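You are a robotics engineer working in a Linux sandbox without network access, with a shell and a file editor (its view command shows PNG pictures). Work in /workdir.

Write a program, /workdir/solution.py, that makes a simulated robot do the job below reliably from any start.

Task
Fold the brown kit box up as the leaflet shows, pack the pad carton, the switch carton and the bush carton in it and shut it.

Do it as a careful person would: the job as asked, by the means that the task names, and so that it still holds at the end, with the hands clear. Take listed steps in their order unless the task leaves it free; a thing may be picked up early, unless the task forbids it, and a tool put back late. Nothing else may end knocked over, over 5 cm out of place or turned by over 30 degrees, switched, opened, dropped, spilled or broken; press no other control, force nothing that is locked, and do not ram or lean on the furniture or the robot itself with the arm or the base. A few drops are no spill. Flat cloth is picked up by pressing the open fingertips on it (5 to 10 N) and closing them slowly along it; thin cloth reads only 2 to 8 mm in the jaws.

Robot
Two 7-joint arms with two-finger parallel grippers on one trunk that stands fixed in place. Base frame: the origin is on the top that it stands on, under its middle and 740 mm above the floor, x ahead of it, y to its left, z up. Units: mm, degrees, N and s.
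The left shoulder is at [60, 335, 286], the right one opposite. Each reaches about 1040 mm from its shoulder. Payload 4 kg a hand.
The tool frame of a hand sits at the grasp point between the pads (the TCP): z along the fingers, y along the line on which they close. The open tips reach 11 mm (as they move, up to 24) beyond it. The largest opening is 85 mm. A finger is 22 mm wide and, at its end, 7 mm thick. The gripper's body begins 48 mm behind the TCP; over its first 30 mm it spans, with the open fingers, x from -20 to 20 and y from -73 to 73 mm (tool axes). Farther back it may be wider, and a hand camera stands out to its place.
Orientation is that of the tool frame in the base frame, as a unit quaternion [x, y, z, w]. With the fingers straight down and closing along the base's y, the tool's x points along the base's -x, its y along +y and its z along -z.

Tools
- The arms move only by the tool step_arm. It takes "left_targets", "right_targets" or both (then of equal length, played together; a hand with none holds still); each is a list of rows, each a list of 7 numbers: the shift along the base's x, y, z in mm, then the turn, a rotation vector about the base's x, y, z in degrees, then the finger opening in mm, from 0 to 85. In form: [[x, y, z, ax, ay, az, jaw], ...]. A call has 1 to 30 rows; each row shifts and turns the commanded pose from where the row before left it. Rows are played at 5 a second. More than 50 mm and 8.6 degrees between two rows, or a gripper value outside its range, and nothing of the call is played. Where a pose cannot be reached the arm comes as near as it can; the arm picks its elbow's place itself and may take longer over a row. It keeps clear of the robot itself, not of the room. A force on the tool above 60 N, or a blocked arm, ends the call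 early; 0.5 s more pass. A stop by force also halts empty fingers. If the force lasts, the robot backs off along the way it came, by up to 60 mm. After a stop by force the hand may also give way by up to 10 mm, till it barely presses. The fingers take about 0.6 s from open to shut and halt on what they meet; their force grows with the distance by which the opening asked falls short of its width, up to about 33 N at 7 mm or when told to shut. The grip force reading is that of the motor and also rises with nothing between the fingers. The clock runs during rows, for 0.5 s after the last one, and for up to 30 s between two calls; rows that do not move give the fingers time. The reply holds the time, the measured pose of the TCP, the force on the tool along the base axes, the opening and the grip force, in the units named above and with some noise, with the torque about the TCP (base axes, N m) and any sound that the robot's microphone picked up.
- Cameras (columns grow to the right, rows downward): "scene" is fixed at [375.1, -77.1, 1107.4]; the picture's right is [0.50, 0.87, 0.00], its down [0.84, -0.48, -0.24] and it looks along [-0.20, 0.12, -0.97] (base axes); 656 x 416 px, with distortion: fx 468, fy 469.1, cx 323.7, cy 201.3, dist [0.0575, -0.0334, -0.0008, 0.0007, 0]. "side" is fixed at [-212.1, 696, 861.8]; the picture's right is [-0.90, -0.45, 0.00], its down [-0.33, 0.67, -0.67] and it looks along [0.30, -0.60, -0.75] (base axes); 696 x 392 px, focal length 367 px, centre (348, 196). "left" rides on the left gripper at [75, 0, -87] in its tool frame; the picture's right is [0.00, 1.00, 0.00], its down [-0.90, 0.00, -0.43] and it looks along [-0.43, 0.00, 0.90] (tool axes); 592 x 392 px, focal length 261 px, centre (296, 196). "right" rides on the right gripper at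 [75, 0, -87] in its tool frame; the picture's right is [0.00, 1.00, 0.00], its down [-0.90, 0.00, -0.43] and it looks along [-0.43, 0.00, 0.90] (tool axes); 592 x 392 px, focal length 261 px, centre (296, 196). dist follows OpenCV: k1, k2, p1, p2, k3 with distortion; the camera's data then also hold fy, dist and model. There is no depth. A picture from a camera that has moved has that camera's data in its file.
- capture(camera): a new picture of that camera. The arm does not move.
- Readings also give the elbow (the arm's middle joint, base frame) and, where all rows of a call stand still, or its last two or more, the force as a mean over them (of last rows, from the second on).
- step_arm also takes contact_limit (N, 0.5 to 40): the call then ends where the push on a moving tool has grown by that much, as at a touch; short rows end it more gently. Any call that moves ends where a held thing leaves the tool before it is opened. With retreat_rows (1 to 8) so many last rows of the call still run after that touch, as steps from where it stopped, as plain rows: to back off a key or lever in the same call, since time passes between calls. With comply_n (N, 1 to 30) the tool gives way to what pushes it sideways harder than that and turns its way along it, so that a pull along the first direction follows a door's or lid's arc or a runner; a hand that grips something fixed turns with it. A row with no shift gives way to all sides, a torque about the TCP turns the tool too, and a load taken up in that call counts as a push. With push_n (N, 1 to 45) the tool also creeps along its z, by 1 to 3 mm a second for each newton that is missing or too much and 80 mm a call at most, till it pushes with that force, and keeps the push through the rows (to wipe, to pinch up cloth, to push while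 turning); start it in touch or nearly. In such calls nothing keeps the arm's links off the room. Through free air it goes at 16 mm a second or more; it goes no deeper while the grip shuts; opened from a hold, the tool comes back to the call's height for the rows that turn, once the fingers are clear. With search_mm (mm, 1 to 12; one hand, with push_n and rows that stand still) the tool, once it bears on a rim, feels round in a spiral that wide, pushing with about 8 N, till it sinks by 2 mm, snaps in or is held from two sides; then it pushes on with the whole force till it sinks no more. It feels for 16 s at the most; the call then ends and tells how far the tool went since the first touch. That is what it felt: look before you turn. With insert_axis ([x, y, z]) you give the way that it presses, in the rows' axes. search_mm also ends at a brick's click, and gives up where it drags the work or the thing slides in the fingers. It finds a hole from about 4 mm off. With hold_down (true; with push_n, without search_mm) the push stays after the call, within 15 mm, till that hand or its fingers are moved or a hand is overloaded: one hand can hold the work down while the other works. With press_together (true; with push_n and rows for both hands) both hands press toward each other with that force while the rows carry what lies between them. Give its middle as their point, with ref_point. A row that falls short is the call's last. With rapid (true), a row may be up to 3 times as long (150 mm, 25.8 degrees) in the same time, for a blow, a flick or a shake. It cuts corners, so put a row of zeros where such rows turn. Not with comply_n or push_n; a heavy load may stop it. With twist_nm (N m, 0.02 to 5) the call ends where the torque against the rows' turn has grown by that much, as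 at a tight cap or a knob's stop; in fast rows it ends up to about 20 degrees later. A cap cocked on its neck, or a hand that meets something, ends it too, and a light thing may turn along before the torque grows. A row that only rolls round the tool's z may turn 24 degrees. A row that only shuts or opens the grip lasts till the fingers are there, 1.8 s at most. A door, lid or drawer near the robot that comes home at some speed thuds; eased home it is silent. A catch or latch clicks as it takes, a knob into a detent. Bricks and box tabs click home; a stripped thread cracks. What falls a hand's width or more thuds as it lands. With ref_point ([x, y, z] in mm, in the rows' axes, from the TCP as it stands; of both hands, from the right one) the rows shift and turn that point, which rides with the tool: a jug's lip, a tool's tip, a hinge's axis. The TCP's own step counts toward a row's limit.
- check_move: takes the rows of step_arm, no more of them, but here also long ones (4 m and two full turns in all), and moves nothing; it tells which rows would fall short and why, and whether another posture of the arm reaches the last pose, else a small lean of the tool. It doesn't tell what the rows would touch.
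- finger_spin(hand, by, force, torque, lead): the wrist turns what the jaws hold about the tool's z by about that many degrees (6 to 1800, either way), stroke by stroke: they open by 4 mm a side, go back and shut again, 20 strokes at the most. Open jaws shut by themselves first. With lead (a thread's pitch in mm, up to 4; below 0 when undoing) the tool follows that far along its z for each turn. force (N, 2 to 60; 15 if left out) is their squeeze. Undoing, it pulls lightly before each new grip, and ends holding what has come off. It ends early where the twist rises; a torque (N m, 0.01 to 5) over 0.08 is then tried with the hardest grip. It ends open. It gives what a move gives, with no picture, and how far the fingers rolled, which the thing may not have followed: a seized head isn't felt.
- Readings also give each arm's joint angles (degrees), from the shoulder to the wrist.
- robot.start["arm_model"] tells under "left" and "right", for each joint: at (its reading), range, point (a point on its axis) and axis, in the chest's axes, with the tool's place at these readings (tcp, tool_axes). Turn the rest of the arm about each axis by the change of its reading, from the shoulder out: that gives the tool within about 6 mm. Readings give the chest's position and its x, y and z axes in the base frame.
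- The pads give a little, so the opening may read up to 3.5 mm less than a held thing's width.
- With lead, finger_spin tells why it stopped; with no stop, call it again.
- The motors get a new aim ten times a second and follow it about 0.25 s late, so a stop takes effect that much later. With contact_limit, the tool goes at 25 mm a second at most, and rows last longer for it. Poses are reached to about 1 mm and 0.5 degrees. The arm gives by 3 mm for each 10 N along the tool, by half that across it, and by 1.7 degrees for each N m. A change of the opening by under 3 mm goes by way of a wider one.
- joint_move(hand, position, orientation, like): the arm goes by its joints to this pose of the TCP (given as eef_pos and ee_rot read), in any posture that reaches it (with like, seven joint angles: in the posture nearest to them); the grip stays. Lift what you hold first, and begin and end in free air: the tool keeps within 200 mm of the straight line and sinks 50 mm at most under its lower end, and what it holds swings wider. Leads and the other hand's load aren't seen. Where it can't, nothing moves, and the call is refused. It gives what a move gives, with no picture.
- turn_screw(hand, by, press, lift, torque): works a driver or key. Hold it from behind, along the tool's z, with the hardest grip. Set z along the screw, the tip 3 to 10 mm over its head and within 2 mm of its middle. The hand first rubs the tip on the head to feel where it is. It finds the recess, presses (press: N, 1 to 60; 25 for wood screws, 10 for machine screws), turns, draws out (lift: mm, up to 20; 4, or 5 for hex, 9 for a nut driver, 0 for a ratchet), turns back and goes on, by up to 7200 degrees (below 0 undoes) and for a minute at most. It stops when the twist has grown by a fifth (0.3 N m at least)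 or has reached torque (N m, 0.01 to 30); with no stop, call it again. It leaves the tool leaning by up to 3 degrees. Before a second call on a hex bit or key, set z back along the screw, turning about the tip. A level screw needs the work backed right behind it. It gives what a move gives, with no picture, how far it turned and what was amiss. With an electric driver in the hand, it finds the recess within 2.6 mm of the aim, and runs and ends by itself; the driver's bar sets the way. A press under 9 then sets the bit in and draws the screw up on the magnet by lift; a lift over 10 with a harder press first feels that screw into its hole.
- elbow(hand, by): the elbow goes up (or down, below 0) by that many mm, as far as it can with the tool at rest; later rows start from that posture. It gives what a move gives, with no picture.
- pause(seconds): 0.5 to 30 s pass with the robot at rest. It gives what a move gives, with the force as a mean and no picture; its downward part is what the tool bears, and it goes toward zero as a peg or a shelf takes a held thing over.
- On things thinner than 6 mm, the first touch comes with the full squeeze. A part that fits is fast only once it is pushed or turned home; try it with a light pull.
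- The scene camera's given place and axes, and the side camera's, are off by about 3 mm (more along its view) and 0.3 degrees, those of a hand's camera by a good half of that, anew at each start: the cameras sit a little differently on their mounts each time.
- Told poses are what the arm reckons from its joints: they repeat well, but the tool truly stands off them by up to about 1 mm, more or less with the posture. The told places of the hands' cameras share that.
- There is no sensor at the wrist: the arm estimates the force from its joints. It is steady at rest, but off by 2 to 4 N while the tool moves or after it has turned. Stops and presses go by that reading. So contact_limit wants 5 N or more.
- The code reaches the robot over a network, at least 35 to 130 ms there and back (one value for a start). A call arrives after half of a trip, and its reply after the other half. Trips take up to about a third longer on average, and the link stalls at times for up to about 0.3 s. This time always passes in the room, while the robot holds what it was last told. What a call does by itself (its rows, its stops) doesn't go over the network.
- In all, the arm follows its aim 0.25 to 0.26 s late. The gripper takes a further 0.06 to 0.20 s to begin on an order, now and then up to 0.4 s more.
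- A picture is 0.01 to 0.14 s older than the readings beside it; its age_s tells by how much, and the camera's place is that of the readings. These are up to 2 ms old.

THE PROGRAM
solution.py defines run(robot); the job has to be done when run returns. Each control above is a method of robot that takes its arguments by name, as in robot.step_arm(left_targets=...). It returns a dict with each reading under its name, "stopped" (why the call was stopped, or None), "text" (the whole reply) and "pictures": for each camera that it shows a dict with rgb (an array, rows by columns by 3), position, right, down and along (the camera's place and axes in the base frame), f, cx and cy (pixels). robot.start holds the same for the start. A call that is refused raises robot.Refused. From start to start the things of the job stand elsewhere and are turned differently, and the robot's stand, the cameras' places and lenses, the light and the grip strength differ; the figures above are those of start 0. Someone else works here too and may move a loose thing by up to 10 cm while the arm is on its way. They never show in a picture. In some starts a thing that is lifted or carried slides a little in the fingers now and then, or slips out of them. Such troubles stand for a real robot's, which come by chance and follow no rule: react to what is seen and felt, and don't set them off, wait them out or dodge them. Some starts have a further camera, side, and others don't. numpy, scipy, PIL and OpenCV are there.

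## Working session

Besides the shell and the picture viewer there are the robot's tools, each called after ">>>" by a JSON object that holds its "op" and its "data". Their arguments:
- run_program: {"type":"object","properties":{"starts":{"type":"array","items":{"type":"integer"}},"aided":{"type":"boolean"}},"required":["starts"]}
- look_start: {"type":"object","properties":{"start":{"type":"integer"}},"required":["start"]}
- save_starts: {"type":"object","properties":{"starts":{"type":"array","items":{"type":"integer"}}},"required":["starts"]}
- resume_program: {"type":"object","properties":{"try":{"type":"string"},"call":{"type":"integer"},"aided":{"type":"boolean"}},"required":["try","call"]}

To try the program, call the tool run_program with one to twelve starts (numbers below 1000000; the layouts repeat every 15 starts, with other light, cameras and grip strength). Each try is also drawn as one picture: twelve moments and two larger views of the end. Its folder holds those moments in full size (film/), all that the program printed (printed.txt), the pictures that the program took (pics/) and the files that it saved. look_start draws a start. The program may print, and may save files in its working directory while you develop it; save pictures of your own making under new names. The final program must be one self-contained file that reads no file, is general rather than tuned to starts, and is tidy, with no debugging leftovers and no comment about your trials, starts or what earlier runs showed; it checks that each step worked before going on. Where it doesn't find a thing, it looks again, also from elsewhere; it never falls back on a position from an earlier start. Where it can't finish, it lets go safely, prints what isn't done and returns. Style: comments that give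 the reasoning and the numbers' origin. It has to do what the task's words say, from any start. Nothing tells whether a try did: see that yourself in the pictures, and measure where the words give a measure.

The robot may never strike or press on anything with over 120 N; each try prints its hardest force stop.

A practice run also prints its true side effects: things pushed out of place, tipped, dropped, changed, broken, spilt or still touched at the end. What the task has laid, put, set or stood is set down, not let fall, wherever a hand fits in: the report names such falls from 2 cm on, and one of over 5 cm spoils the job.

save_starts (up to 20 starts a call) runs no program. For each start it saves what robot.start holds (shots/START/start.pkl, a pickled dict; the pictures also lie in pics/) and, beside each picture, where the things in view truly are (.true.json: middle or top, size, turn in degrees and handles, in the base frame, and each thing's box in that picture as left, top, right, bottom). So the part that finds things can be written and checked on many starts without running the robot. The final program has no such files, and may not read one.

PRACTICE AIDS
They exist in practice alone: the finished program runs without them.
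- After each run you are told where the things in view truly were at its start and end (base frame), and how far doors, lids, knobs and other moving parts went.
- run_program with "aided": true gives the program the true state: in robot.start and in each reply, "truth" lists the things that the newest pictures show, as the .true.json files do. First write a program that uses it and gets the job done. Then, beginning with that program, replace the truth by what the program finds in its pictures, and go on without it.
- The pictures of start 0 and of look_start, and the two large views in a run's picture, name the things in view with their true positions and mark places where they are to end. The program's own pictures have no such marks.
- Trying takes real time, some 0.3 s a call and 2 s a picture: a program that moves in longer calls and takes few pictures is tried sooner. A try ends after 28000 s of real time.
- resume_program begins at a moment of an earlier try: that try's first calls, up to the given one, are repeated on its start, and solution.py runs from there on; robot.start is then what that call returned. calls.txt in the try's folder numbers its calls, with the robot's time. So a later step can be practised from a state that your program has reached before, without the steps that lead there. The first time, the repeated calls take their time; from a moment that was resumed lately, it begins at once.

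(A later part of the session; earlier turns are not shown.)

>>> {"op": "run_program", "data": {"starts": [180,194,181,182,183,185,187,188,189,190,192,193]}}

```text
start 180: the program ran to its end; ended at 1364 s after 776 calls; force stops 0; side effects: none; picture: runs/064_start180/film.png
truly, at the start (base frame, mm): brown kit box middle [52.0, 162.0, 2.0], turned -4.0 degrees; pad carton middle [25.0, -186.0, 10.0], turned 47.0 degrees; brown kit box inside top [52.0, 163.0, 3.0], turned -4.0 degrees; switch carton middle [191.0, -61.0, 13.0], turned 117.0 degrees; bush carton middle [140.0, -169.0, 10.0], turned -41.0 degrees
truly, at the end (base frame, mm): brown kit box back wall middle [201.0, 67.0, 28.0], turned to 87.7 degrees (shut 90.0, open 0.0); brown kit box left lid wing middle [179.0, 188.0, 33.0], turned to 94.0 degrees (shut 90.0, open 0.0)
truly, parts that move: brown kit box right front ear turns from 90 (shut) to 0 (open) degrees: -0 at the start, -68.4 to 143.9 on the way, 89.6 at the end; brown kit box wall top turns from 90 (shut) to 0 (open) degrees: -0 at the start, -0 to 89.7 on the way, 86.8 at the end; brown kit box right side turns from 90 (shut) to 0 (open) degrees: 0 at the start, 0 to 157.9 on the way, 89.4 at the end; brown kit box front wall turns from 90 (shut) to 0 (open) degrees: -0 at the start, -0.1 to 90.6 on the way, 89.5 at the end; brown kit box inner wall turns from 90 (shut) to 0 (open) degrees: -0 at the start, -0 to 125.1 on the way, 92.4 at the end; brown kit box left front ear turns from 90 (shut) to 0 (open) degrees: -0 at the start, -62.6 to 148.1 on the way, 89.6 at the end; brown kit box left side turns from 90 (shut) to 0 (open) degrees: 0 at the start, 0 to 156.1 on the way, 89.8 at the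 end; brown kit box back wall turns from 90 (shut) to 0 (open) degrees: -0 at the start, -0.1 to 90.5 on the way, 87.7 at the end
Trying again, as the switch carton didn't get to its place.
Trying again, as the bush carton didn't get to its place.
The box is folded, packed and shut.

start 194: the program ran to its end; ended at 1067 s after 683 calls; force stops 0; side effects: none; picture: runs/064_start194/film.png
truly, at the start (base frame, mm): brown kit box middle [259.0, 337.0, 2.0], turned 135.0 degrees; pad carton middle [569.0, 566.0, 10.0], turned -11.0 degrees; brown kit box inside top [258.0, 336.0, 3.0], turned 135.0 degrees; switch carton middle [304.0, 617.0, 13.0], turned 110.0 degrees; bush carton middle [398.0, 576.0, 10.0], turned -79.0 degrees; leaflet middle [407.0, 44.0, 133.0], turned -152.0 degrees; brown kit box inner wall middle [380.0, 459.0, 2.0], turned to -0.0 degrees (shut 90.0, open 0.0); brown kit box wall top middle [360.0, 438.0, 2.0], turned to -0.0 degrees (shut 90.0, open 0.0); brown kit box front wall middle [339.0, 417.0, 2.0], turned to -0.0 degrees (shut 90.0, open 0.0); brown kit box right front ear middle [251.0, 503.0, 2.0], turned to -0.0 degrees (shut 90.0, open 0.0); brown kit box left front ear middle [425.0, 330.0, 2.0], turned to -0.0 degrees (shut 90.0, open 0.0); brown kit box left back ear middle [267.0, 170.0, 2.0], turned to 0.0 degrees (shut 90.0, open 0.0); brown kit box left lid wing middle [180.0, 98.0, 2.0], turned to 0.0 degrees (shut 90.0, open 0.0); brown kit box left side middle [346.0, 250.0, 2.0], turned to 0.0 degrees (shut 90.0, open 0.0); brown kit box right side middle [171.0, 424.0, 2.0], turned to 0.0 degrees (shut 90.0, open 0.0); brown kit box back wall middle [179.0, 256.0, 2.0], turned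 to -0.0 degrees (shut 90.0, open 0.0)
truly, at the end (base frame, mm): brown kit box middle [313.0, 342.0, 2.0], turned 2.0 degrees; brown kit box inside top [313.0, 344.0, 3.0], turned 2.0 degrees; leaflet middle [407.0, 44.0, 133.0], turned -152.0 degrees; brown kit box right back ear middle [377.0, 428.0, 28.0], turned to 89.5 degrees (shut 90.0, open 0.0); brown kit box back wall middle [309.0, 430.0, 28.0], turned to 87.7 degrees (shut 90.0, open 0.0); brown kit box lid middle [312.0, 349.0, 53.0], turned to 93.3 degrees (shut 90.0, open 0.0); brown kit box right lid wing middle [403.0, 349.0, 33.0], turned to 94.6 degrees (shut 90.0, open 0.0); brown kit box right side middle [409.0, 346.0, 28.0], turned to 89.8 degrees (shut 90.0, open 0.0); brown kit box wall top middle [316.0, 259.0, 55.0], turned to 87.5 degrees (shut 90.0, open 0.0); brown kit box right front ear middle [383.0, 261.0, 28.0], turned to 89.6 degrees (shut 90.0, open 0.0); brown kit box front wall middle [316.0, 255.0, 28.0], turned to 89.5 degrees (shut 90.0, open 0.0); brown kit box inner wall middle [316.0, 262.0, 29.0], turned to 91.7 degrees (shut 90.0, open 0.0); brown kit box lid flap middle [315.0, 267.0, 30.0], turned to 86.5 degrees (shut 90.0, open 0.0); brown kit box left side middle [216.0, 338.0, 28.0], turned to 89.4 degrees (shut 90.0, open 0.0)
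truly, parts that move: brown kit box inner wall turns from 90 (shut) to 0 (open) degrees: -0 at the start, -0 to 123.8 on the way, 91.7 at the end; brown kit box wall top turns from 90 (shut) to 0 (open) degrees: -0 at the start, -0 to 90.8 on the way, 87.5 at the end; brown kit box front wall turns from 90 (shut) to 0 (open) degrees: -0 at the start, -0.1 to 90.6 on the way, 89.5 at the end; brown kit box right front ear turns from 90 (shut) to 0 (open) degrees: -0 at the start, -68.3 to 145 on the way, 89.6 at the end; brown kit box left front ear turns from 90 (shut) to 0 (open) degrees: -0 at the start, -62.6 to 145.3 on the way, 89.6 at the end; brown kit box left back ear turns from 90 (shut) to 0 (open) degrees: 0 at the start, -62.5 to 152.6 on the way, 89.5 at the end; brown kit box left lid wing turns from 90 (shut) to 0 (open) degrees: 0 at the start, 0 to 161.8 on the way, 93.6 at the end; brown kit box left side turns from 90 (shut) to 0 (open) degrees: 0 at the start, 0 to 156.2 on the way, 89.4 at the end
Trying again, as the left wing stands at 0 degrees only.
The box is folded, packed and shut.

start 181: the program ran to its end; ended at 896 s after 583 calls; force stops 0; side effects: none; picture: runs/064_start181/film.png
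truly, at the start (base frame, mm): brown kit box middle [284.0, 333.0, 2.0], turned 122.0 degrees; pad carton middle [409.0, 574.0, 10.0], turned 24.0 degrees; brown kit box inside top [283.0, 332.0, 3.0], turned 122.0 degrees; switch carton middle [563.0, 561.0, 13.0], turned 6.0 degrees; bush carton middle [322.0, 637.0, 10.0], turned -12.0 degrees; leaflet middle [483.0, 116.0, 133.0], turned -148.0 degrees; brown kit box inner wall middle [431.0, 424.0, 2.0], turned to -0.0 degrees (shut 90.0, open 0.0); brown kit box wall top middle [406.0, 408.0, 2.0], turned to -0.0 degrees (shut 90.0, open 0.0); brown kit box front wall middle [381.0, 393.0, 2.0], turned to -0.0 degrees (shut 90.0, open 0.0); brown kit box right front ear middle [315.0, 497.0, 2.0], turned to -0.0 degrees (shut 90.0, open 0.0); brown kit box left front ear middle [445.0, 288.0, 2.0], turned to -0.0 degrees (shut 90.0, open 0.0); brown kit box right side middle [220.0, 438.0, 2.0], turned to 0.0 degrees (shut 90.0, open 0.0); brown kit box left back ear middle [254.0, 169.0, 2.0], turned to 0.0 degrees (shut 90.0, open 0.0); brown kit box left side middle [349.0, 228.0, 2.0], turned to 0.0 degrees (shut 90.0, open 0.0); brown kit box left lid wing middle [153.0, 119.0, 2.0], turned to 0.0 degrees (shut 90.0, open 0.0); brown kit box back wall middle [188.0, 273.0, 2.0], turned to -0.0 degrees (shut 90.0, open 0.0)
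truly, at the end (base frame, mm): brown kit box middle [254.0, 286.0, 2.0], turned -29.0 degrees; brown kit box inside top [255.0, 288.0, 3.0], turned -29.0 degrees; leaflet middle [483.0, 116.0, 133.0], turned -148.0 degrees; brown kit box right back ear middle [354.0, 327.0, 28.0], turned to 89.5 degrees (shut 90.0, open 0.0); brown kit box back wall middle [297.0, 363.0, 28.0], turned to 87.7 degrees (shut 90.0, open 0.0); brown kit box right front ear middle [273.0, 180.0, 28.0], turned to 89.6 degrees (shut 90.0, open 0.0); brown kit box lid middle [258.0, 292.0, 53.0], turned to 93.2 degrees (shut 90.0, open 0.0); brown kit box right lid wing middle [335.0, 246.0, 33.0], turned to 95.9 degrees (shut 90.0, open 0.0); brown kit box right side middle [339.0, 239.0, 28.0], turned to 89.7 degrees (shut 90.0, open 0.0); brown kit box wall top middle [214.0, 213.0, 55.0], turned to 87.7 degrees (shut 90.0, open 0.0); brown kit box front wall middle [212.0, 210.0, 28.0], turned to 89.5 degrees (shut 90.0, open 0.0); brown kit box lid flap middle [218.0, 220.0, 30.0], turned to 86.6 degrees (shut 90.0, open 0.0); brown kit box inner wall middle [216.0, 216.0, 29.0], turned to 91.5 degrees (shut 90.0, open 0.0); brown kit box left side middle [170.0, 333.0, 28.0], turned to 89.4 degrees (shut 90.0, open 0.0)
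truly, parts that move: brown kit box inner wall turns from 90 (shut) to 0 (open) degrees: -0 at the start, -0 to 125.8 on the way, 91.5 at the end; brown kit box wall top turns from 90 (shut) to 0 (open) degrees: -0 at the start, -0 to 91.4 on the way, 87.7 at the end; brown kit box front wall turns from 90 (shut) to 0 (open) degrees: -0 at the start, -0.1 to 90.6 on the way, 89.5 at the end; brown kit box right front ear turns from 90 (shut) to 0 (open) degrees: -0 at the start, -59.7 to 145.2 on the way, 89.6 at the end; brown kit box left front ear turns from 90 (shut) to 0 (open) degrees: -0 at the start, -68.2 to 144.3 on the way, 89.6 at the end; brown kit box right side turns from 90 (shut) to 0 (open) degrees: 0 at the start, 0 to 155.2 on the way, 89.7 at the end; brown kit box left back ear turns from 90 (shut) to 0 (open) degrees: 0 at the start, -68.2 to 149.1 on the way, 89.5 at the end; brown kit box left side turns from 90 (shut) to 0 (open) degrees: 0 at the start, 0 to 157.8 on the way, 89.4 at the end
The box is folded, packed and shut.

start 182: the program ran to its end; ended at 1129 s after 660 calls; force stops 0; side effects: none; picture: runs/064_start182/film.png
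truly, at the start (base frame, mm): brown kit box middle [145.0, -140.0, 2.0], turned 2.0 degrees; pad carton middle [35.0, -564.0, 10.0], turned 75.0 degrees; brown kit box inside top [145.0, -138.0, 3.0], turned 2.0 degrees; switch carton middle [180.0, -418.0, 13.0], turned -165.0 degrees; bush carton middle [178.0, -551.0, 10.0], turned 155.0 degrees; brown kit box right back ear middle [265.0, -24.0, 2.0], turned to 0.0 degrees (shut 90.0, open 0.0); brown kit box right side middle [268.0, -137.0, 2.0], turned to 0.0 degrees (shut 90.0, open 0.0); brown kit box right lid wing middle [251.0, 88.0, 2.0], turned to 0.0 degrees (shut 90.0, open 0.0); brown kit box right front ear middle [271.0, -249.0, 2.0], turned to -0.0 degrees (shut 90.0, open 0.0); brown kit box back wall middle [142.0, -27.0, 2.0], turned to -0.0 degrees (shut 90.0, open 0.0); brown kit box lid middle [139.0, 81.0, 2.0], turned to 0.0 degrees (shut 90.0, open 0.0); brown kit box front wall middle [148.0, -253.0, 2.0], turned to -0.0 degrees (shut 90.0, open 0.0); brown kit box lid flap middle [136.0, 185.0, 2.0], turned to 0.0 degrees (shut 90.0, open 0.0); brown kit box wall top middle [148.0, -283.0, 2.0], turned to -0.0 degrees (shut 90.0, open 0.0); brown kit box inner wall middle [149.0, -313.0, 2.0], turned to -0.0 degrees (shut 90.0, open 0.0)
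truly, at the end (base frame, mm): brown kit box middle [127.0, -110.0, 2.0], turned -59.0 degrees; brown kit box back wall middle [202.0, -66.0, 28.0], turned to 87.7 degrees (shut 90.0, open 0.0); brown kit box lid middle [133.0, -107.0, 53.0], turned to 93.2 degrees (shut 90.0, open 0.0); brown kit box right lid wing middle [176.0, -186.0, 33.0], turned to 93.4 degrees (shut 90.0, open 0.0); brown kit box right side middle [176.0, -193.0, 28.0], turned to 89.8 degrees (shut 90.0, open 0.0); brown kit box left side middle [77.0, -27.0, 28.0], turned to 89.4 degrees (shut 90.0, open 0.0); brown kit box wall top middle [55.0, -153.0, 55.0], turned to 87.6 degrees (shut 90.0, open 0.0); brown kit box lid flap middle [62.0, -149.0, 30.0], turned to 86.6 degrees (shut 90.0, open 0.0); brown kit box inner wall middle [58.0, -151.0, 29.0], turned to 91.6 degrees (shut 90.0, open 0.0); brown kit box front wall middle [52.0, -155.0, 28.0], turned to 89.5 degrees (shut 90.0, open 0.0)
truly, parts that move: brown kit box right back ear turns from 90 (shut) to 0 (open) degrees: 0 at the start, -60.3 to 155.3 on the way, 89.5 at the end; brown kit box right side turns from 90 (shut) to 0 (open) degrees: 0 at the start, 0 to 155.4 on the way, 89.8 at the end; brown kit box right lid wing turns from 90 (shut) to 0 (open) degrees: 0 at the start, 0 to 161 on the way, 93.4 at the end; brown kit box right front ear turns from 90 (shut) to 0 (open) degrees: -0 at the start, -60.3 to 147.4 on the way, 89.6 at the end; brown kit box back wall turns from 90 (shut) to 0 (open) degrees: -0 at the start, -0.1 to 90.5 on the way, 87.7 at the end; brown kit box lid turns from 90 (shut) to 0 (open) degrees: 0 at the start, -1 to 93.2 on the way, 93.2 at the end; brown kit box front wall turns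 from 90 (shut) to 0 (open) degrees: -0 at the start, -0.1 to 90.6 on the way, 89.5 at the end; brown kit box lid flap turns from 90 (shut) to 0 (open) degrees: 0 at the start, -0.9 to 106.2 on the way, 86.6 at the end
Trying again, as the bush carton didn't get to its place.
The box is folded, packed and shut.

start 183: the program ran to its end; ended at 1013 s after 636 calls; force stops 0; side effects: none; picture: runs/064_start183/film.png
truly, at the start (base frame, mm): brown kit box middle [223.0, 270.0, 2.0], turned 136.0 degrees; pad carton middle [410.0, 511.0, 10.0], turned 24.0 degrees; brown kit box inside top [222.0, 268.0, 3.0], turned 136.0 degrees; switch carton middle [208.0, 522.0, 13.0], turned 160.0 degrees; bush carton middle [340.0, 572.0, 10.0], turned 104.0 degrees; leaflet middle [378.0, 64.0, 133.0], turned -134.0 degrees; brown kit box inner wall middle [342.0, 395.0, 2.0], turned to -0.0 degrees (shut 90.0, open 0.0); brown kit box wall top middle [321.0, 373.0, 2.0], turned to -0.0 degrees (shut 90.0, open 0.0); brown kit box front wall middle [301.0, 352.0, 2.0], turned to -0.0 degrees (shut 90.0, open 0.0); brown kit box left front ear middle [389.0, 266.0, 2.0], turned to -0.0 degrees (shut 90.0, open 0.0); brown kit box left back ear middle [234.0, 103.0, 2.0], turned to 0.0 degrees (shut 90.0, open 0.0); brown kit box left side middle [312.0, 185.0, 2.0], turned to 0.0 degrees (shut 90.0, open 0.0); brown kit box right front ear middle [211.0, 436.0, 2.0], turned to -0.0 degrees (shut 90.0, open 0.0); brown kit box left lid wing middle [149.0, 29.0, 2.0], turned to 0.0 degrees (shut 90.0, open 0.0); brown kit box back wall middle [145.0, 188.0, 2.0], turned to -0.0 degrees (shut 90.0, open 0.0); brown kit box right side middle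 [134.0, 355.0, 2.0], turned to 0.0 degrees (shut 90.0, open 0.0)
truly, at the end (base frame, mm): brown kit box inside top [282.0, 359.0, 3.0], turned 7.0 degrees; leaflet middle [378.0, 64.0, 133.0], turned -134.0 degrees; brown kit box right lid wing middle [372.0, 372.0, 32.0], turned to 93.0 degrees (shut 90.0, open 0.0); brown kit box right back ear middle [338.0, 448.0, 28.0], turned to 89.5 degrees (shut 90.0, open 0.0); brown kit box right side middle [378.0, 369.0, 28.0], turned to 90.0 degrees (shut 90.0, open 0.0); brown kit box lid middle [281.0, 364.0, 53.0], turned to 93.4 degrees (shut 90.0, open 0.0); brown kit box back wall middle [271.0, 444.0, 28.0], turned to 87.7 degrees (shut 90.0, open 0.0); brown kit box wall top middle [293.0, 274.0, 55.0], turned to 87.8 degrees (shut 90.0, open 0.0); brown kit box lid flap middle [291.0, 282.0, 29.0], turned to 86.4 degrees (shut 90.0, open 0.0); brown kit box inner wall middle [292.0, 278.0, 29.0], turned to 91.4 degrees (shut 90.0, open 0.0); brown kit box front wall middle [293.0, 271.0, 28.0], turned to 89.5 degrees (shut 90.0, open 0.0); brown kit box left lid wing middle [191.0, 349.0, 32.0], turned to 92.9 degrees (shut 90.0, open 0.0); brown kit box left side middle [186.0, 345.0, 28.0], turned to 89.5 degrees (shut 90.0, open 0.0)
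truly, parts that move: brown kit box inner wall turns from 90 (shut) to 0 (open) degrees: -0 at the start, -0 to 125.5 on the way, 91.4 at the end; brown kit box wall top turns from 90 (shut) to 0 (open) degrees: -0 at the start, -0 to 91 on the way, 87.8 at the end; brown kit box front wall turns from 90 (shut) to 0 (open) degrees: -0 at the start, -0.1 to 90.6 on the way, 89.5 at the end; brown kit box left front ear turns from 90 (shut) to 0 (open) degrees: -0 at the start, -57.6 to 145.7 on the way, 89.6 at the end; brown kit box left back ear turns from 90 (shut) to 0 (open) degrees: 0 at the start, -57.5 to 150.6 on the way, 89.5 at the end; brown kit box left side turns from 90 (shut) to 0 (open) degrees: 0 at the start, 0 to 154.7 on the way, 89.5 at the end; brown kit box right front ear turns from 90 (shut) to 0 (open) degrees: -0 at the start, -56.3 to 145.1 on the way, 89.6 at the end; brown kit box left lid wing turns from 90 (shut) to 0 (open) degrees: 0 at the start, 0 to 160.7 on the way, 92.9 at the end
The box is folded, packed and shut.

start 185: the program ran to its end; ended at 967 s after 605 calls; force stops 0; side effects: none; picture: runs/064_start185/film.png
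truly, at the start (base frame, mm): brown kit box middle [260.0, 400.0, 2.0], turned 152.0 degrees; pad carton middle [543.0, 404.0, 10.0], turned 116.0 degrees; brown kit box inside top [259.0, 399.0, 3.0], turned 152.0 degrees; switch carton middle [492.0, 511.0, 13.0], turned -149.0 degrees; bush carton middle [467.0, 696.0, 10.0], turned -20.0 degrees; leaflet middle [401.0, 95.0, 133.0], turned -131.0 degrees; brown kit box inner wall middle [342.0, 552.0, 2.0], turned to -0.0 degrees (shut 90.0, open 0.0); brown kit box wall top middle [328.0, 526.0, 2.0], turned to -0.0 degrees (shut 90.0, open 0.0); brown kit box left front ear middle [422.0, 441.0, 2.0], turned to -0.0 degrees (shut 90.0, open 0.0); brown kit box front wall middle [314.0, 500.0, 2.0], turned to -0.0 degrees (shut 90.0, open 0.0); brown kit box left lid wing middle [252.0, 149.0, 2.0], turned to 0.0 degrees (shut 90.0, open 0.0); brown kit box left back ear middle [314.0, 243.0, 2.0], turned to 0.0 degrees (shut 90.0, open 0.0); brown kit box right front ear middle [205.0, 558.0, 2.0], turned to -0.0 degrees (shut 90.0, open 0.0); brown kit box left side middle [368.0, 342.0, 2.0], turned to 0.0 degrees (shut 90.0, open 0.0); brown kit box lid middle [154.0, 206.0, 2.0], turned to 0.0 degrees (shut 90.0, open 0.0); brown kit box lid flap middle [105.0, 115.0, 2.0], turned to 0.0 degrees (shut 90.0, open 0.0)
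truly, at the end (base frame, mm): brown kit box middle [305.0, 348.0, 2.0], turned -12.0 degrees; brown kit box inside top [306.0, 349.0, 3.0], turned -12.0 degrees; leaflet middle [401.0, 95.0, 133.0], turned -131.0 degrees; brown kit box right back ear middle [388.0, 415.0, 28.0], turned to 89.5 degrees (shut 90.0, open 0.0); brown kit box back wall middle [324.0, 434.0, 28.0], turned to 87.7 degrees (shut 90.0, open 0.0); brown kit box wall top middle [288.0, 266.0, 55.0], turned to 88.0 degrees (shut 90.0, open 0.0); brown kit box right front ear middle [354.0, 252.0, 28.0], turned to 89.6 degrees (shut 90.0, open 0.0); brown kit box front wall middle [287.0, 263.0, 28.0], turned to 89.5 degrees (shut 90.0, open 0.0); brown kit box inner wall middle [289.0, 270.0, 29.0], turned to 91.3 degrees (shut 90.0, open 0.0); brown kit box lid flap middle [290.0, 274.0, 29.0], turned to 86.3 degrees (shut 90.0, open 0.0); brown kit box lid middle [307.0, 355.0, 53.0], turned to 93.5 degrees (shut 90.0, open 0.0); brown kit box right lid wing middle [394.0, 333.0, 32.0], turned to 95.9 degrees (shut 90.0, open 0.0); brown kit box right side middle [400.0, 328.0, 28.0], turned to 89.8 degrees (shut 90.0, open 0.0); brown kit box left side middle [211.0, 368.0, 28.0], turned to 89.5 degrees (shut 90.0, open 0.0)
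truly, parts that move: brown kit box inner wall turns from 90 (shut) to 0 (open) degrees: -0 at the start, -0 to 125.2 on the way, 91.3 at the end; brown kit box wall top turns from 90 (shut) to 0 (open) degrees: -0 at the start, -0 to 91 on the way, 88 at the end; brown kit box left front ear turns from 90 (shut) to 0 (open) degrees: -0 at the start, -41.9 to 146.3 on the way, 89.6 at the end; brown kit box front wall turns from 90 (shut) to 0 (open) degrees: -0 at the start, -0.1 to 90.6 on the way, 89.5 at the end; brown kit box left lid wing turns from 90 (shut) to 0 (open) degrees: 0 at the start, 0 to 162.8 on the way, 94.3 at the end; brown kit box left back ear turns from 90 (shut) to 0 (open) degrees: 0 at the start, -41.9 to 152.6 on the way, 89.5 at the end; brown kit box right front ear turns from 90 (shut) to 0 (open) degrees: -0 at the start, -64.7 to 146.3 on the way, 89.6 at the end; brown kit box left side turns from 90 (shut) to 0 (open) degrees: 0 at the start, 0 to 150.4 on the way, 89.5 at the end
The box is folded, packed and shut.

start 187: the program ran to its end; ended at 847 s after 526 calls; force stops 0; side effects: none; picture: runs/064_start187/film.png
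truly, at the start (base frame, mm): brown kit box middle [300.0, 343.0, 2.0], turned 154.0 degrees; pad carton middle [535.0, 515.0, 10.0], turned -132.0 degrees; brown kit box inside top [300.0, 342.0, 3.0], turned 154.0 degrees; switch carton middle [350.0, 633.0, 13.0], turned -20.0 degrees; bush carton middle [431.0, 579.0, 10.0], turned -130.0 degrees; brown kit box inner wall middle [377.0, 498.0, 2.0], turned to -0.0 degrees (shut 90.0, open 0.0); brown kit box wall top middle [364.0, 472.0, 2.0], turned to -0.0 degrees (shut 90.0, open 0.0); brown kit box front wall middle [351.0, 445.0, 2.0], turned to -0.0 degrees (shut 90.0, open 0.0); leaflet middle [503.0, 133.0, 133.0], turned -126.0 degrees; brown kit box right front ear middle [240.0, 499.0, 2.0], turned to -0.0 degrees (shut 90.0, open 0.0); brown kit box left front ear middle [460.0, 390.0, 2.0], turned to -0.0 degrees (shut 90.0, open 0.0); brown kit box right side middle [190.0, 398.0, 2.0], turned to 0.0 degrees (shut 90.0, open 0.0); brown kit box left lid wing middle [302.0, 92.0, 2.0], turned to 0.0 degrees (shut 90.0, open 0.0); brown kit box left back ear middle [361.0, 188.0, 2.0], turned to 0.0 degrees (shut 90.0, open 0.0); brown kit box left side middle [411.0, 289.0, 2.0], turned to 0.0 degrees (shut 90.0, open 0.0); brown kit box lid middle [202.0, 145.0, 2.0], turned to 0.0 degrees (shut 90.0, open 0.0)
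truly, at the end (base frame, mm): brown kit box middle [273.0, 299.0, 2.0], turned 15.0 degrees; brown kit box inside top [272.0, 301.0, 3.0], turned 15.0 degrees; leaflet middle [503.0, 133.0, 133.0], turned -126.0 degrees; brown kit box back wall middle [250.0, 384.0, 28.0], turned to 87.7 degrees (shut 90.0, open 0.0); brown kit box right lid wing middle [359.0, 327.0, 33.0], turned to 93.5 degrees (shut 90.0, open 0.0); brown kit box lid middle [271.0, 306.0, 53.0], turned to 93.2 degrees (shut 90.0, open 0.0); brown kit box right side middle [366.0, 324.0, 28.0], turned to 89.6 degrees (shut 90.0, open 0.0); brown kit box wall top middle [294.0, 219.0, 55.0], turned to 87.2 degrees (shut 90.0, open 0.0); brown kit box front wall middle [295.0, 216.0, 28.0], turned to 89.5 degrees (shut 90.0, open 0.0); brown kit box inner wall middle [293.0, 222.0, 29.0], turned to 92.1 degrees (shut 90.0, open 0.0); brown kit box lid flap middle [292.0, 227.0, 30.0], turned to 86.6 degrees (shut 90.0, open 0.0); brown kit box left lid wing middle [184.0, 280.0, 33.0], turned to 93.5 degrees (shut 90.0, open 0.0); brown kit box left side middle [179.0, 274.0, 28.0], turned to 89.4 degrees (shut 90.0, open 0.0)
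truly, parts that move: brown kit box inner wall turns from 90 (shut) to 0 (open) degrees: -0 at the start, -0 to 125.4 on the way, 92.1 at the end; brown kit box wall top turns from 90 (shut) to 0 (open) degrees: -0 at the start, -0 to 90.3 on the way, 87.2 at the end; brown kit box front wall turns from 90 (shut) to 0 (open) degrees: -0 at the start, -0.1 to 90.6 on the way, 89.5 at the end; brown kit box right front ear turns from 90 (shut) to 0 (open) degrees: -0 at the start, -52.1 to 146.4 on the way, 89.6 at the end; brown kit box left front ear turns from 90 (shut) to 0 (open) degrees: -0 at the start, -68.2 to 146.4 on the way, 89.6 at the end; brown kit box right side turns from 90 (shut) to 0 (open) degrees: 0 at the start, 0 to 153 on the way, 89.6 at the end; brown kit box left lid wing turns from 90 (shut) to 0 (open) degrees: 0 at the start, 0 to 161.5 on the way, 93.5 at the end; brown kit box left back ear turns from 90 (shut) to 0 (open) degrees: 0 at the start, -68.2 to 149.3 on the way, 89.5 at the end
The box is folded, packed and shut.

start 188: the program ran to its end; ended at 1069 s after 648 calls; force stops 0; side effects: none; picture: runs/064_start188/film.png
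truly, at the start (base frame, mm): brown kit box middle [190.0, 145.0, 2.0], turned -24.0 degrees; pad carton middle [162.0, -244.0, 10.0], turned 0.0 degrees; brown kit box inside top [191.0, 146.0, 3.0], turned -24.0 degrees; switch carton middle [184.0, -125.0, 13.0], turned -37.0 degrees; bush carton middle [280.0, -118.0, 10.0], turned 89.0 degrees; brown kit box right back ear middle [348.0, 198.0, 2.0], turned to 0.0 degrees (shut 90.0, open 0.0); brown kit box right lid wing middle [384.0, 305.0, 2.0], turned to 0.0 degrees (shut 90.0, open 0.0); brown kit box right side middle [303.0, 95.0, 2.0], turned to 0.0 degrees (shut 90.0, open 0.0); brown kit box right front ear middle [257.0, -8.0, 2.0], turned to -0.0 degrees (shut 90.0, open 0.0); brown kit box back wall middle [236.0, 248.0, 2.0], turned to -0.0 degrees (shut 90.0, open 0.0); brown kit box lid middle [279.0, 347.0, 2.0], turned to -0.0 degrees (shut 90.0, open 0.0); brown kit box lid flap middle [321.0, 442.0, 2.0], turned to 0.0 degrees (shut 90.0, open 0.0); brown kit box inner wall middle [120.0, -13.0, 2.0], turned to -0.0 degrees (shut 90.0, open 0.0); brown kit box wall top middle [132.0, 14.0, 2.0], turned to -0.0 degrees (shut 90.0, open 0.0); brown kit box front wall middle [144.0, 41.0, 2.0], turned to -0.0 degrees (shut 90.0, open 0.0)
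truly, at the end (base frame, mm): brown kit box left lid wing middle [191.0, 196.0, 33.0], turned to 94.6 degrees (shut 90.0, open 0.0); brown kit box left side middle [191.0, 203.0, 28.0], turned to 89.4 degrees (shut 90.0, open 0.0); brown kit box back wall middle [215.0, 75.0, 28.0], turned to 87.7 degrees (shut 90.0, open 0.0); brown kit box lid middle [146.0, 117.0, 54.0], turned to 92.9 degrees (shut 90.0, open 0.0); brown kit box right back ear middle [176.0, 20.0, 28.0], turned to 89.5 degrees (shut 90.0, open 0.0); brown kit box wall top middle [69.0, 164.0, 55.0], turned to 85.2 degrees (shut 90.0, open 0.0)
truly, parts that move: brown kit box right back ear turns from 90 (shut) to 0 (open) degrees: 0 at the start, -68.7 to 150.4 on the way, 89.5 at the end; brown kit box right lid wing turns from 90 (shut) to 0 (open) degrees: 0 at the start, 0 to 164.1 on the way, 95 at the end; brown kit box right side turns from 90 (shut) to 0 (open) degrees: 0 at the start, 0 to 158 on the way, 89.8 at the end; brown kit box right front ear turns from 90 (shut) to 0 (open) degrees: -0 at the start, -68.7 to 147.5 on the way, 89.6 at the end; brown kit box back wall turns from 90 (shut) to 0 (open) degrees: -0 at the start, -0.1 to 90.5 on the way, 87.7 at the end; brown kit box lid turns from 90 (shut) to 0 (open) degrees: -0 at the start, -0.9 to 92.9 on the way, 92.9 at the end; brown kit box lid flap turns from 90 (shut) to 0 (open) degrees: 0 at the start, -0.6 to 107.6 on the way, 86.8 at the end; brown kit box inner wall turns from 90 (shut) to 0 (open) degrees: -0 at the start, -0 to 126.5 on the way, 94 at the end
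Trying again, as the pad carton didn't get to its place.
The box is folded, packed and shut.

start 189: the program ran to its end; ended at 1048 s after 631 calls; force stops 0; side effects: none; picture: runs/064_start189/film.png
truly, at the start (base frame, mm): brown kit box middle [203.0, 127.0, 2.0], turned -9.0 degrees; pad carton middle [13.0, -109.0, 10.0], turned -87.0 degrees; brown kit box inside top [204.0, 129.0, 3.0], turned -9.0 degrees; switch carton middle [125.0, -213.0, 13.0], turned -52.0 degrees; bush carton middle [267.0, -141.0, 10.0], turned 166.0 degrees; brown kit box right side middle [325.0, 107.0, 2.0], turned to -0.0 degrees (shut 90.0, open 0.0); brown kit box right back ear middle [343.0, 218.0, 2.0], turned to 0.0 degrees (shut 90.0, open 0.0); brown kit box right front ear middle [307.0, -4.0, 2.0], turned to -0.0 degrees (shut 90.0, open 0.0); brown kit box right lid wing middle [351.0, 331.0, 2.0], turned to 0.0 degrees (shut 90.0, open 0.0); brown kit box back wall middle [222.0, 239.0, 2.0], turned to -0.0 degrees (shut 90.0, open 0.0); brown kit box inner wall middle [176.0, -43.0, 2.0], turned to -0.0 degrees (shut 90.0, open 0.0); brown kit box front wall middle [185.0, 15.0, 2.0], turned to -0.0 degrees (shut 90.0, open 0.0); brown kit box wall top middle [180.0, -14.0, 2.0], turned to -0.0 degrees (shut 90.0, open 0.0)
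truly, at the end (base frame, mm): brown kit box middle [158.0, 88.0, 2.0], turned -119.0 degrees; brown kit box back wall middle [235.0, 46.0, 28.0], turned to 87.7 degrees (shut 90.0, open 0.0); brown kit box left lid wing middle [205.0, 166.0, 33.0], turned to 94.8 degrees (shut 90.0, open 0.0); brown kit box left side middle [204.0, 173.0, 28.0], turned to 89.8 degrees (shut 90.0, open 0.0); brown kit box lid middle [164.0, 85.0, 53.0], turned to 93.2 degrees (shut 90.0, open 0.0)
truly, parts that move: brown kit box right side turns from 90 (shut) to 0 (open) degrees: -0 at the start, -0 to 157.8 on the way, 89.6 at the end; brown kit box right back ear turns from 90 (shut) to 0 (open) degrees: 0 at the start, -68 to 150.1 on the way, 89.5 at the end; brown kit box right front ear turns from 90 (shut) to 0 (open) degrees: -0 at the start, -68.1 to 145.5 on the way, 89.6 at the end; brown kit box right lid wing turns from 90 (shut) to 0 (open) degrees: 0 at the start, 0 to 164.1 on the way, 94.9 at the end; brown kit box back wall turns from 90 (shut) to 0 (open) degrees: -0 at the start, -0.1 to 90.5 on the way, 87.7 at the end; brown kit box inner wall turns from 90 (shut) to 0 (open) degrees: -0 at the start, -0 to 124.5 on the way, 94.2 at the end; brown kit box front wall turns from 90 (shut) to 0 (open) degrees: -0 at the start, -0.1 to 90.6 on the way, 89.5 at the end; brown kit box wall top turns from 90 (shut) to 0 (open) degrees: -0 at the start, -0 to 87.9 on the way, 85 at the end
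The box is folded, packed and shut.

start 190: the program ran to its end; ended at 1222 s after 736 calls; force stops 0; side effects: none; picture: runs/064_start190/film.png
truly, at the start (base frame, mm): brown kit box middle [55.0, 159.0, 2.0], turned 3.0 degrees; pad carton middle [79.0, -111.0, 10.0], turned -3.0 degrees; brown kit box inside top [55.0, 161.0, 3.0], turned 3.0 degrees; switch carton middle [156.0, -178.0, 13.0], turned -178.0 degrees; bush carton middle [215.0, -42.0, 10.0], turned -39.0 degrees; brown kit box right front ear middle [184.0, 54.0, 2.0], turned to -0.0 degrees (shut 90.0, open 0.0); brown kit box right side middle [178.0, 166.0, 2.0], turned to 0.0 degrees (shut 90.0, open 0.0)
truly, at the end (base frame, mm): brown kit box middle [129.0, 131.0, 2.0], turned -130.0 degrees; brown kit box back wall middle [196.0, 75.0, 28.0], turned to 87.6 degrees (shut 90.0, open 0.0); brown kit box right back ear middle [150.0, 26.0, 28.0], turned to 89.5 degrees (shut 90.0, open 0.0); brown kit box lid middle [134.0, 127.0, 54.0], turned to 92.8 degrees (shut 90.0, open 0.0); brown kit box left lid wing middle [189.0, 198.0, 33.0], turned to 94.3 degrees (shut 90.0, open 0.0); brown kit box left side middle [190.0, 206.0, 28.0], turned to 89.5 degrees (shut 90.0, open 0.0); brown kit box right lid wing middle [74.0, 59.0, 33.0], turned to 93.3 degrees (shut 90.0, open 0.0)
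truly, parts that move: brown kit box right front ear turns from 90 (shut) to 0 (open) degrees: -0 at the start, -62.9 to 145.4 on the way, 89.6 at the end; brown kit box right side turns from 90 (shut) to 0 (open) degrees: 0 at the start, 0 to 156.2 on the way, 89.4 at the end; brown kit box left side turns from 90 (shut) to 0 (open) degrees: 0 at the start, 0 to 158.2 on the way, 89.5 at the end; brown kit box left back ear turns from 90 (shut) to 0 (open) degrees: 0 at the start, -69.5 to 149.2 on the way, 89.5 at the end; brown kit box left front ear turns from 90 (shut) to 0 (open) degrees: -0 at the start, -69.5 to 145.4 on the way, 89.6 at the end; brown kit box left lid wing turns from 90 (shut) to 0 (open) degrees: 0 at the start, 0 to 163.5 on the way, 94.3 at the end; brown kit box back wall turns from 90 (shut) to 0 (open) degrees: -0 at the start, -0.4 to 90.5 on the way, 87.6 at the end; brown kit box lid turns from 90 (shut) to 0 (open) degrees: 0 at the start, -0.9 to 92.8 on the way, 92.8 at the end
The box is folded, packed and shut.

start 192: the program ran to its end; ended at 973 s after 591 calls; force stops 0; side effects: none; picture: runs/064_start192/film.png
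truly, at the start (base frame, mm): brown kit box middle [102.0, 167.0, 2.0], turned -5.0 degrees; pad carton middle [50.0, -113.0, 10.0], turned 151.0 degrees; brown kit box inside top [102.0, 169.0, 3.0], turned -5.0 degrees; switch carton middle [136.0, -211.0, 13.0], turned 3.0 degrees; bush carton middle [219.0, -101.0, 10.0], turned 162.0 degrees; brown kit box right back ear middle [235.0, 268.0, 2.0], turned to 0.0 degrees (shut 90.0, open 0.0); brown kit box right lid wing middle [235.0, 381.0, 2.0], turned to 0.0 degrees (shut 90.0, open 0.0); brown kit box right front ear middle [214.0, 44.0, 2.0], turned to -0.0 degrees (shut 90.0, open 0.0); brown kit box right side middle [225.0, 156.0, 2.0], turned to 0.0 degrees (shut 90.0, open 0.0)
truly, at the end (base frame, mm): brown kit box middle [127.0, 110.0, 2.0], turned -122.0 degrees; brown kit box right back ear middle [163.0, 9.0, 28.0], turned to 89.5 degrees (shut 90.0, open 0.0); brown kit box back wall middle [202.0, 64.0, 28.0], turned to 87.7 degrees (shut 90.0, open 0.0); brown kit box left lid wing middle [178.0, 185.0, 33.0], turned to 94.0 degrees (shut 90.0, open 0.0); brown kit box left side middle [178.0, 192.0, 28.0], turned to 89.7 degrees (shut 90.0, open 0.0)
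truly, parts that move: brown kit box right back ear turns from 90 (shut) to 0 (open) degrees: 0 at the start, -53.3 to 150 on the way, 89.5 at the end; brown kit box right lid wing turns from 90 (shut) to 0 (open) degrees: 0 at the start, 0 to 163.5 on the way, 94.9 at the end; brown kit box right front ear turns from 90 (shut) to 0 (open) degrees: -0 at the start, -53.3 to 146.1 on the way, 89.6 at the end; brown kit box right side turns from 90 (shut) to 0 (open) degrees: 0 at the start, 0 to 153.3 on the way, 89.5 at the end; brown kit box inner wall turns from 90 (shut) to 0 (open) degrees: -0 at the start, -0 to 126.5 on the way, 94.4 at the end; brown kit box wall top turns from 90 (shut) to 0 (open) degrees: -0 at the start, -0 to 87.9 on the way, 84.8 at the end; brown kit box front wall turns from 90 (shut) to 0 (open) degrees: -0 at the start, -0.1 to 90.6 on the way, 89.5 at the end; brown kit box back wall turns from 90 (shut) to 0 (open) degrees: -0 at the start, -0.1 to 90.5 on the way, 87.7 at the end
The box is folded, packed and shut.

start 193: the program ran to its end; ended at 876 s after 559 calls; force stops 0; side effects: none; picture: runs/064_start193/film.png
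truly, at the start (base frame, mm): brown kit box middle [206.0, 135.0, 2.0], turned -12.0 degrees; pad carton middle [80.0, -203.0, 10.0], turned -146.0 degrees; brown kit box inside top [206.0, 137.0, 3.0], turned -12.0 degrees; switch carton middle [175.0, -103.0, 13.0], turned 60.0 degrees; bush carton middle [221.0, -196.0, 10.0], turned 143.0 degrees; brown kit box right back ear middle [350.0, 219.0, 2.0], turned to 0.0 degrees (shut 90.0, open 0.0); brown kit box right lid wing middle [364.0, 330.0, 2.0], turned to 0.0 degrees (shut 90.0, open 0.0); brown kit box right side middle [326.0, 109.0, 2.0], turned to -0.0 degrees (shut 90.0, open 0.0); brown kit box back wall middle [230.0, 246.0, 2.0], turned to -0.0 degrees (shut 90.0, open 0.0); brown kit box lid middle [253.0, 351.0, 2.0], turned to -0.0 degrees (shut 90.0, open 0.0); brown kit box right front ear middle [301.0, -1.0, 2.0], turned to -0.0 degrees (shut 90.0, open 0.0); brown kit box lid flap middle [276.0, 452.0, 2.0], turned to 0.0 degrees (shut 90.0, open 0.0); brown kit box front wall middle [181.0, 25.0, 2.0], turned to -0.0 degrees (shut 90.0, open 0.0); brown kit box inner wall middle [168.0, -33.0, 2.0], turned to -0.0 degrees (shut 90.0, open 0.0)
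truly, at the end (base frame, mm): brown kit box middle [138.0, 134.0, 2.0], turned -117.0 degrees; brown kit box back wall middle [216.0, 94.0, 28.0], turned to 87.7 degrees (shut 90.0, open 0.0); brown kit box left lid wing middle [183.0, 213.0, 33.0], turned to 93.4 degrees (shut 90.0, open 0.0); brown kit box left side middle [183.0, 220.0, 28.0], turned to 89.4 degrees (shut 90.0, open 0.0); brown kit box lid middle [145.0, 130.0, 53.0], turned to 93.2 degrees (shut 90.0, open 0.0)
truly, parts that move: brown kit box right back ear turns from 90 (shut) to 0 (open) degrees: 0 at the start, -71.1 to 148.4 on the way, 89.5 at the end; brown kit box right lid wing turns from 90 (shut) to 0 (open) degrees: 0 at the start, 0 to 164.4 on the way, 94.9 at the end; brown kit box right side turns from 90 (shut) to 0 (open) degrees: -0 at the start, -0 to 158.8 on the way, 89.6 at the end; brown kit box back wall turns from 90 (shut) to 0 (open) degrees: -0 at the start, -0.3 to 90.5 on the way, 87.7 at the end; brown kit box lid turns from 90 (shut) to 0 (open) degrees: -0 at the start, -0.9 to 93.2 on the way, 93.2 at the end; brown kit box right front ear turns from 90 (shut) to 0 (open) degrees: -0 at the start, -71.2 to 145.1 on the way, 89.6 at the end; brown kit box lid flap turns from 90 (shut) to 0 (open) degrees: 0 at the start, -0.9 to 106.4 on the way, 86.6 at the end; brown kit box front wall turns from 90 (shut) to 0 (open) degrees: -0 at the start, -0.1 to 90.6 on the way, 89.5 at the end
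The box is folded, packed and shut.
```

```bash
cd /workdir && ./py ends.py 064 && ./py packed.py 064 && cat ends.py packed.py | head -70
```

```text
# crops of the last moments of each try, round the box
import sys,glob,cv2,numpy as np
rows=[]
for d in sorted(sum((glob.glob('/workdir/runs/%s*'%a) for a in sys.argv[1:]),[])):
    fs=sorted(glob.glob(d+'/film/[01][0-9]_*s.png'))
    end=cv2.imread(fs[-1]); b,g,r=[end[...,k].astype(int) for k in range(3)]
    blue=cv2.blur(((b>r+12)&(b>g+25)).astype(np.float32),(25,25))*cv2.blur(((r>b+35)).astype(np.float32),(45,45)); y,x=np.unravel_index(blue.argmax(),blue.shape)
    ims=[cv2.resize(cv2.getRectSubPix(cv2.imread(f),(200,200),(float(x),float(y))),(210,210)) for f in fs[-3:]]
    cv2.putText(ims[0],d.split('start')[-1],(3,16),0,.55,(255,0,255),2); rows.append(np.hstack(ims))
if len(rows)%2: rows.append(0*rows[0])
cv2.imwrite('/workdir/tmp/a.jpg',np.vstack([np.hstack(rows[k:k+2]) for k in range(0,len(rows),2)]))
# for each try: the last scene picture in which yellow, green are both close together (the packed row)
import sys,glob,cv2,numpy as np
ims=[]
for d in sorted(sum((glob.glob('/workdir/runs/%s*'%a) for a in sys.argv[1:]),[])):
    fs=sorted(glob.glob(d+'/pics/*_scene.png'),key=lambda f:int(f.split('/')[-1].split('_')[0]))[-12:]
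    best=None
    for f in fs:
        im=cv2.imread(f); b,g,r=[im[...,k].astype(int) for k in range(3)]
        gr=cv2.blur(((g>r+18)&(g>b+10)).astype(np.float32),(61,61))
        ye=cv2.blur(((r>2.6*b+10)&(g>2.1*b+10)&(g>.66*r)&(r>70)).astype(np.float32),(61,61))
        s=gr*ye; y,x=np.unravel_index(s.argmax(),s.shape)
        if best is None or s.max()>.8*best[0]: best=(max(s.max(),best[0] if best else 0),f,x,y)
    _,f,x,y=best
    c=cv2.resize(cv2.getRectSubPix(cv2.imread(f),(170,170),(float(x),float(y))),(210,210))
    cv2.putText(c,d.split('start')[-1]+' #'+f.split('/')[-1].split('_')[0],(3,16),0,.5,(255,0,255),2); ims.append(c)
while len(ims)%6: ims.append(0*ims[0])
cv2.imwrite('/workdir/tmp/b.jpg',np.vstack([np.hstack(ims[k:k+6]) for k in range(0,len(ims),6)]))
```

View /workdir/tmp/a.jpg

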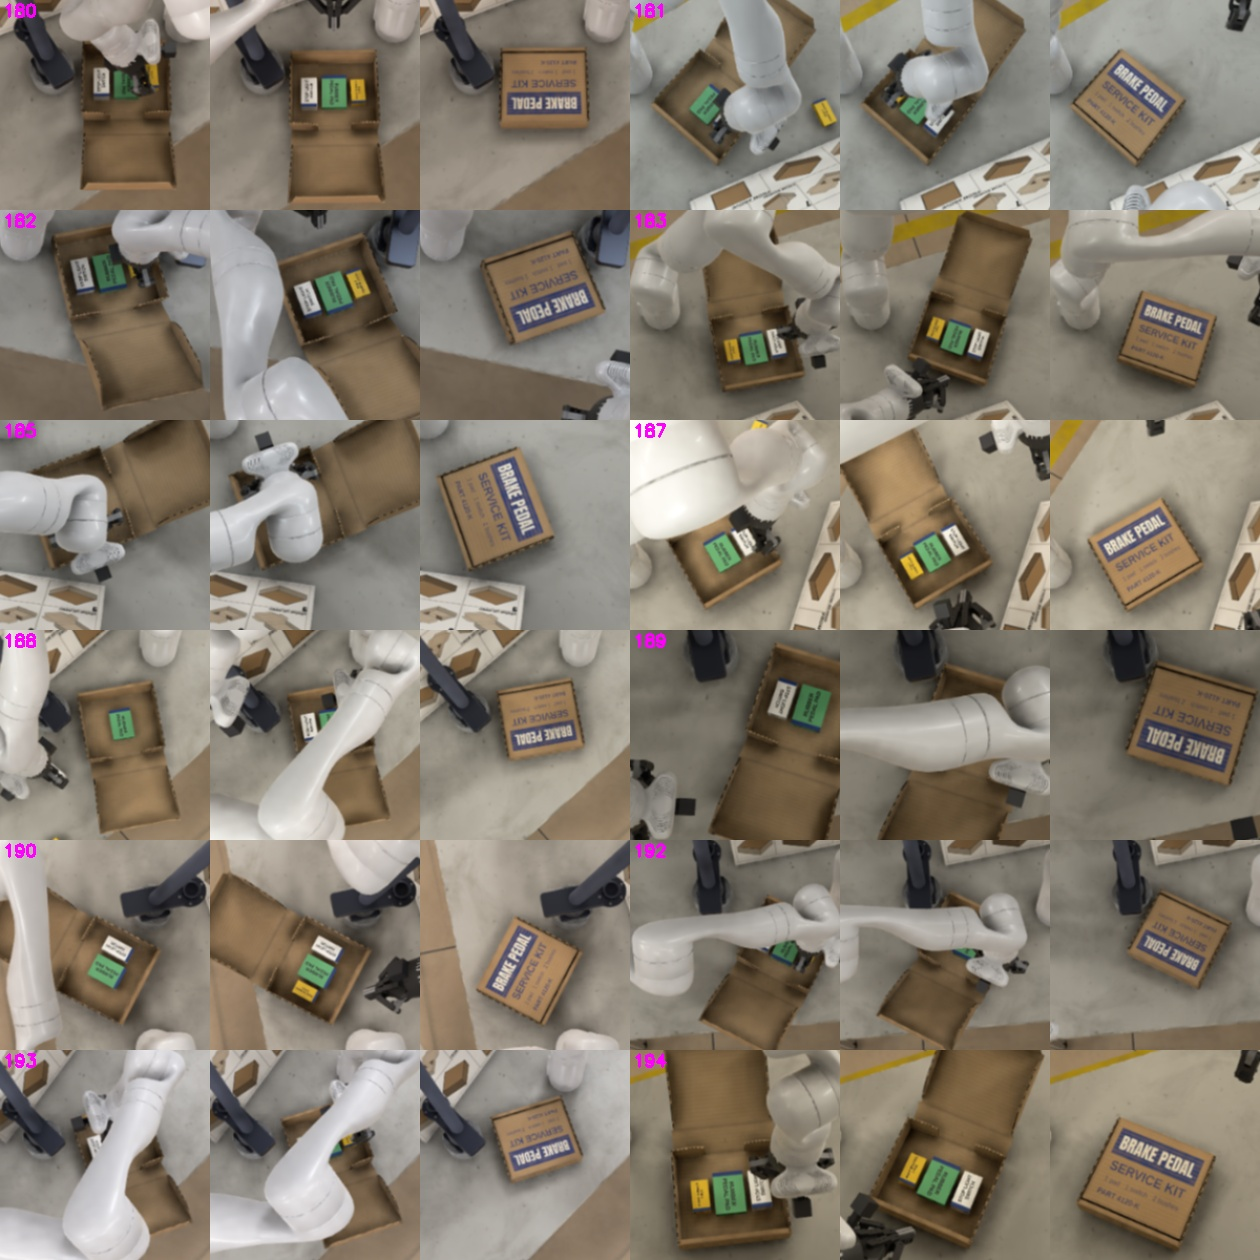

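View /workdir/tmp/b.jpg

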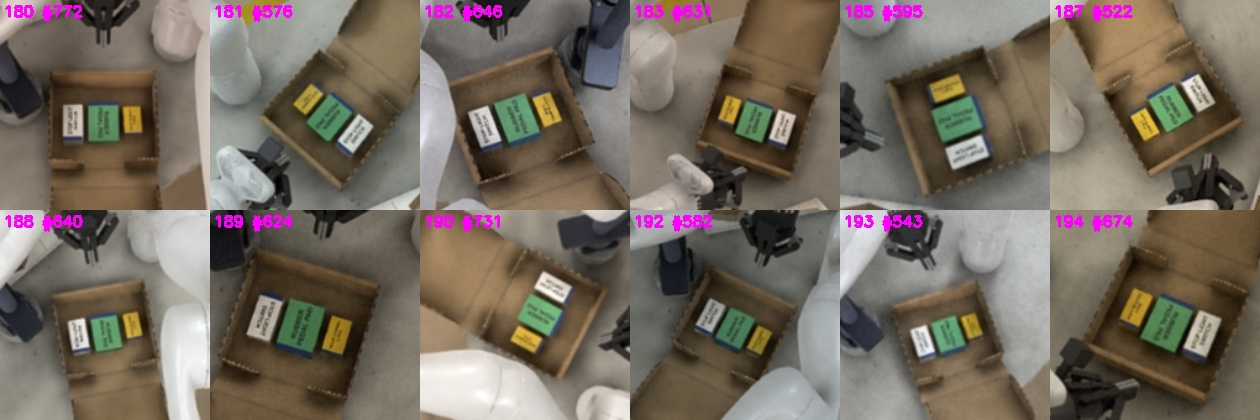

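```bash
cd /workdir && for n in 180 182 188 194; do echo == $n; grep -n -i -E "stopp|left the tool|thud|fell|blocked" runs/064_start$n/calls.txt | cut -c1-210 | tail -12; done; head -5 runs/064_start180/calls.txt | cut -c1-200
./py - <<'EOF'
import cv2,glob,numpy as np
ims=[]
for n,k in ((180,772),(188,640),(182,646)):
    fs=sorted(glob.glob(f'/workdir/runs/064_start{n}/pics/*'),key=lambda f:int(f.split('/')[-1].split('_')[0]))
    fs=[f for f in fs if f.endswith('.png') and ('left' in f or 'right' in f)][-40:]
    best=None
    for f in fs:
        im=cv2.imread(f); b,g,r=[im[...,k].astype(int) for k in range(3)]
        gr=((g>r+18)&(g>b+10)).sum(); wh=((r>170)&(g>170)&(b>160)).sum(); ye=((r>2.6*b+10)&(g>2.1*b+10)&(g>.66*r)&(r>70)).sum()
        s=min(gr,3*wh,3*ye)
        if best is None or s>best[0]: best=(s,f)
    im=cv2.imread(best[1]); cv2.putText(im,f'{n} '+best[1].split('/')[-1],(3,18),0,.6,(255,0,255),2); ims.append(cv2.resize(im,(480,318)))
cv2.imwrite('/workdir/tmp/a.jpg',np.hstack(ims))
EOF
```

```text
== 180
== 182
== 188
== 194
1 1.1 s pause
2 1.3 s capture
3 1.5 s capture
4 1.7 s capture
5 1.8 s capture
```

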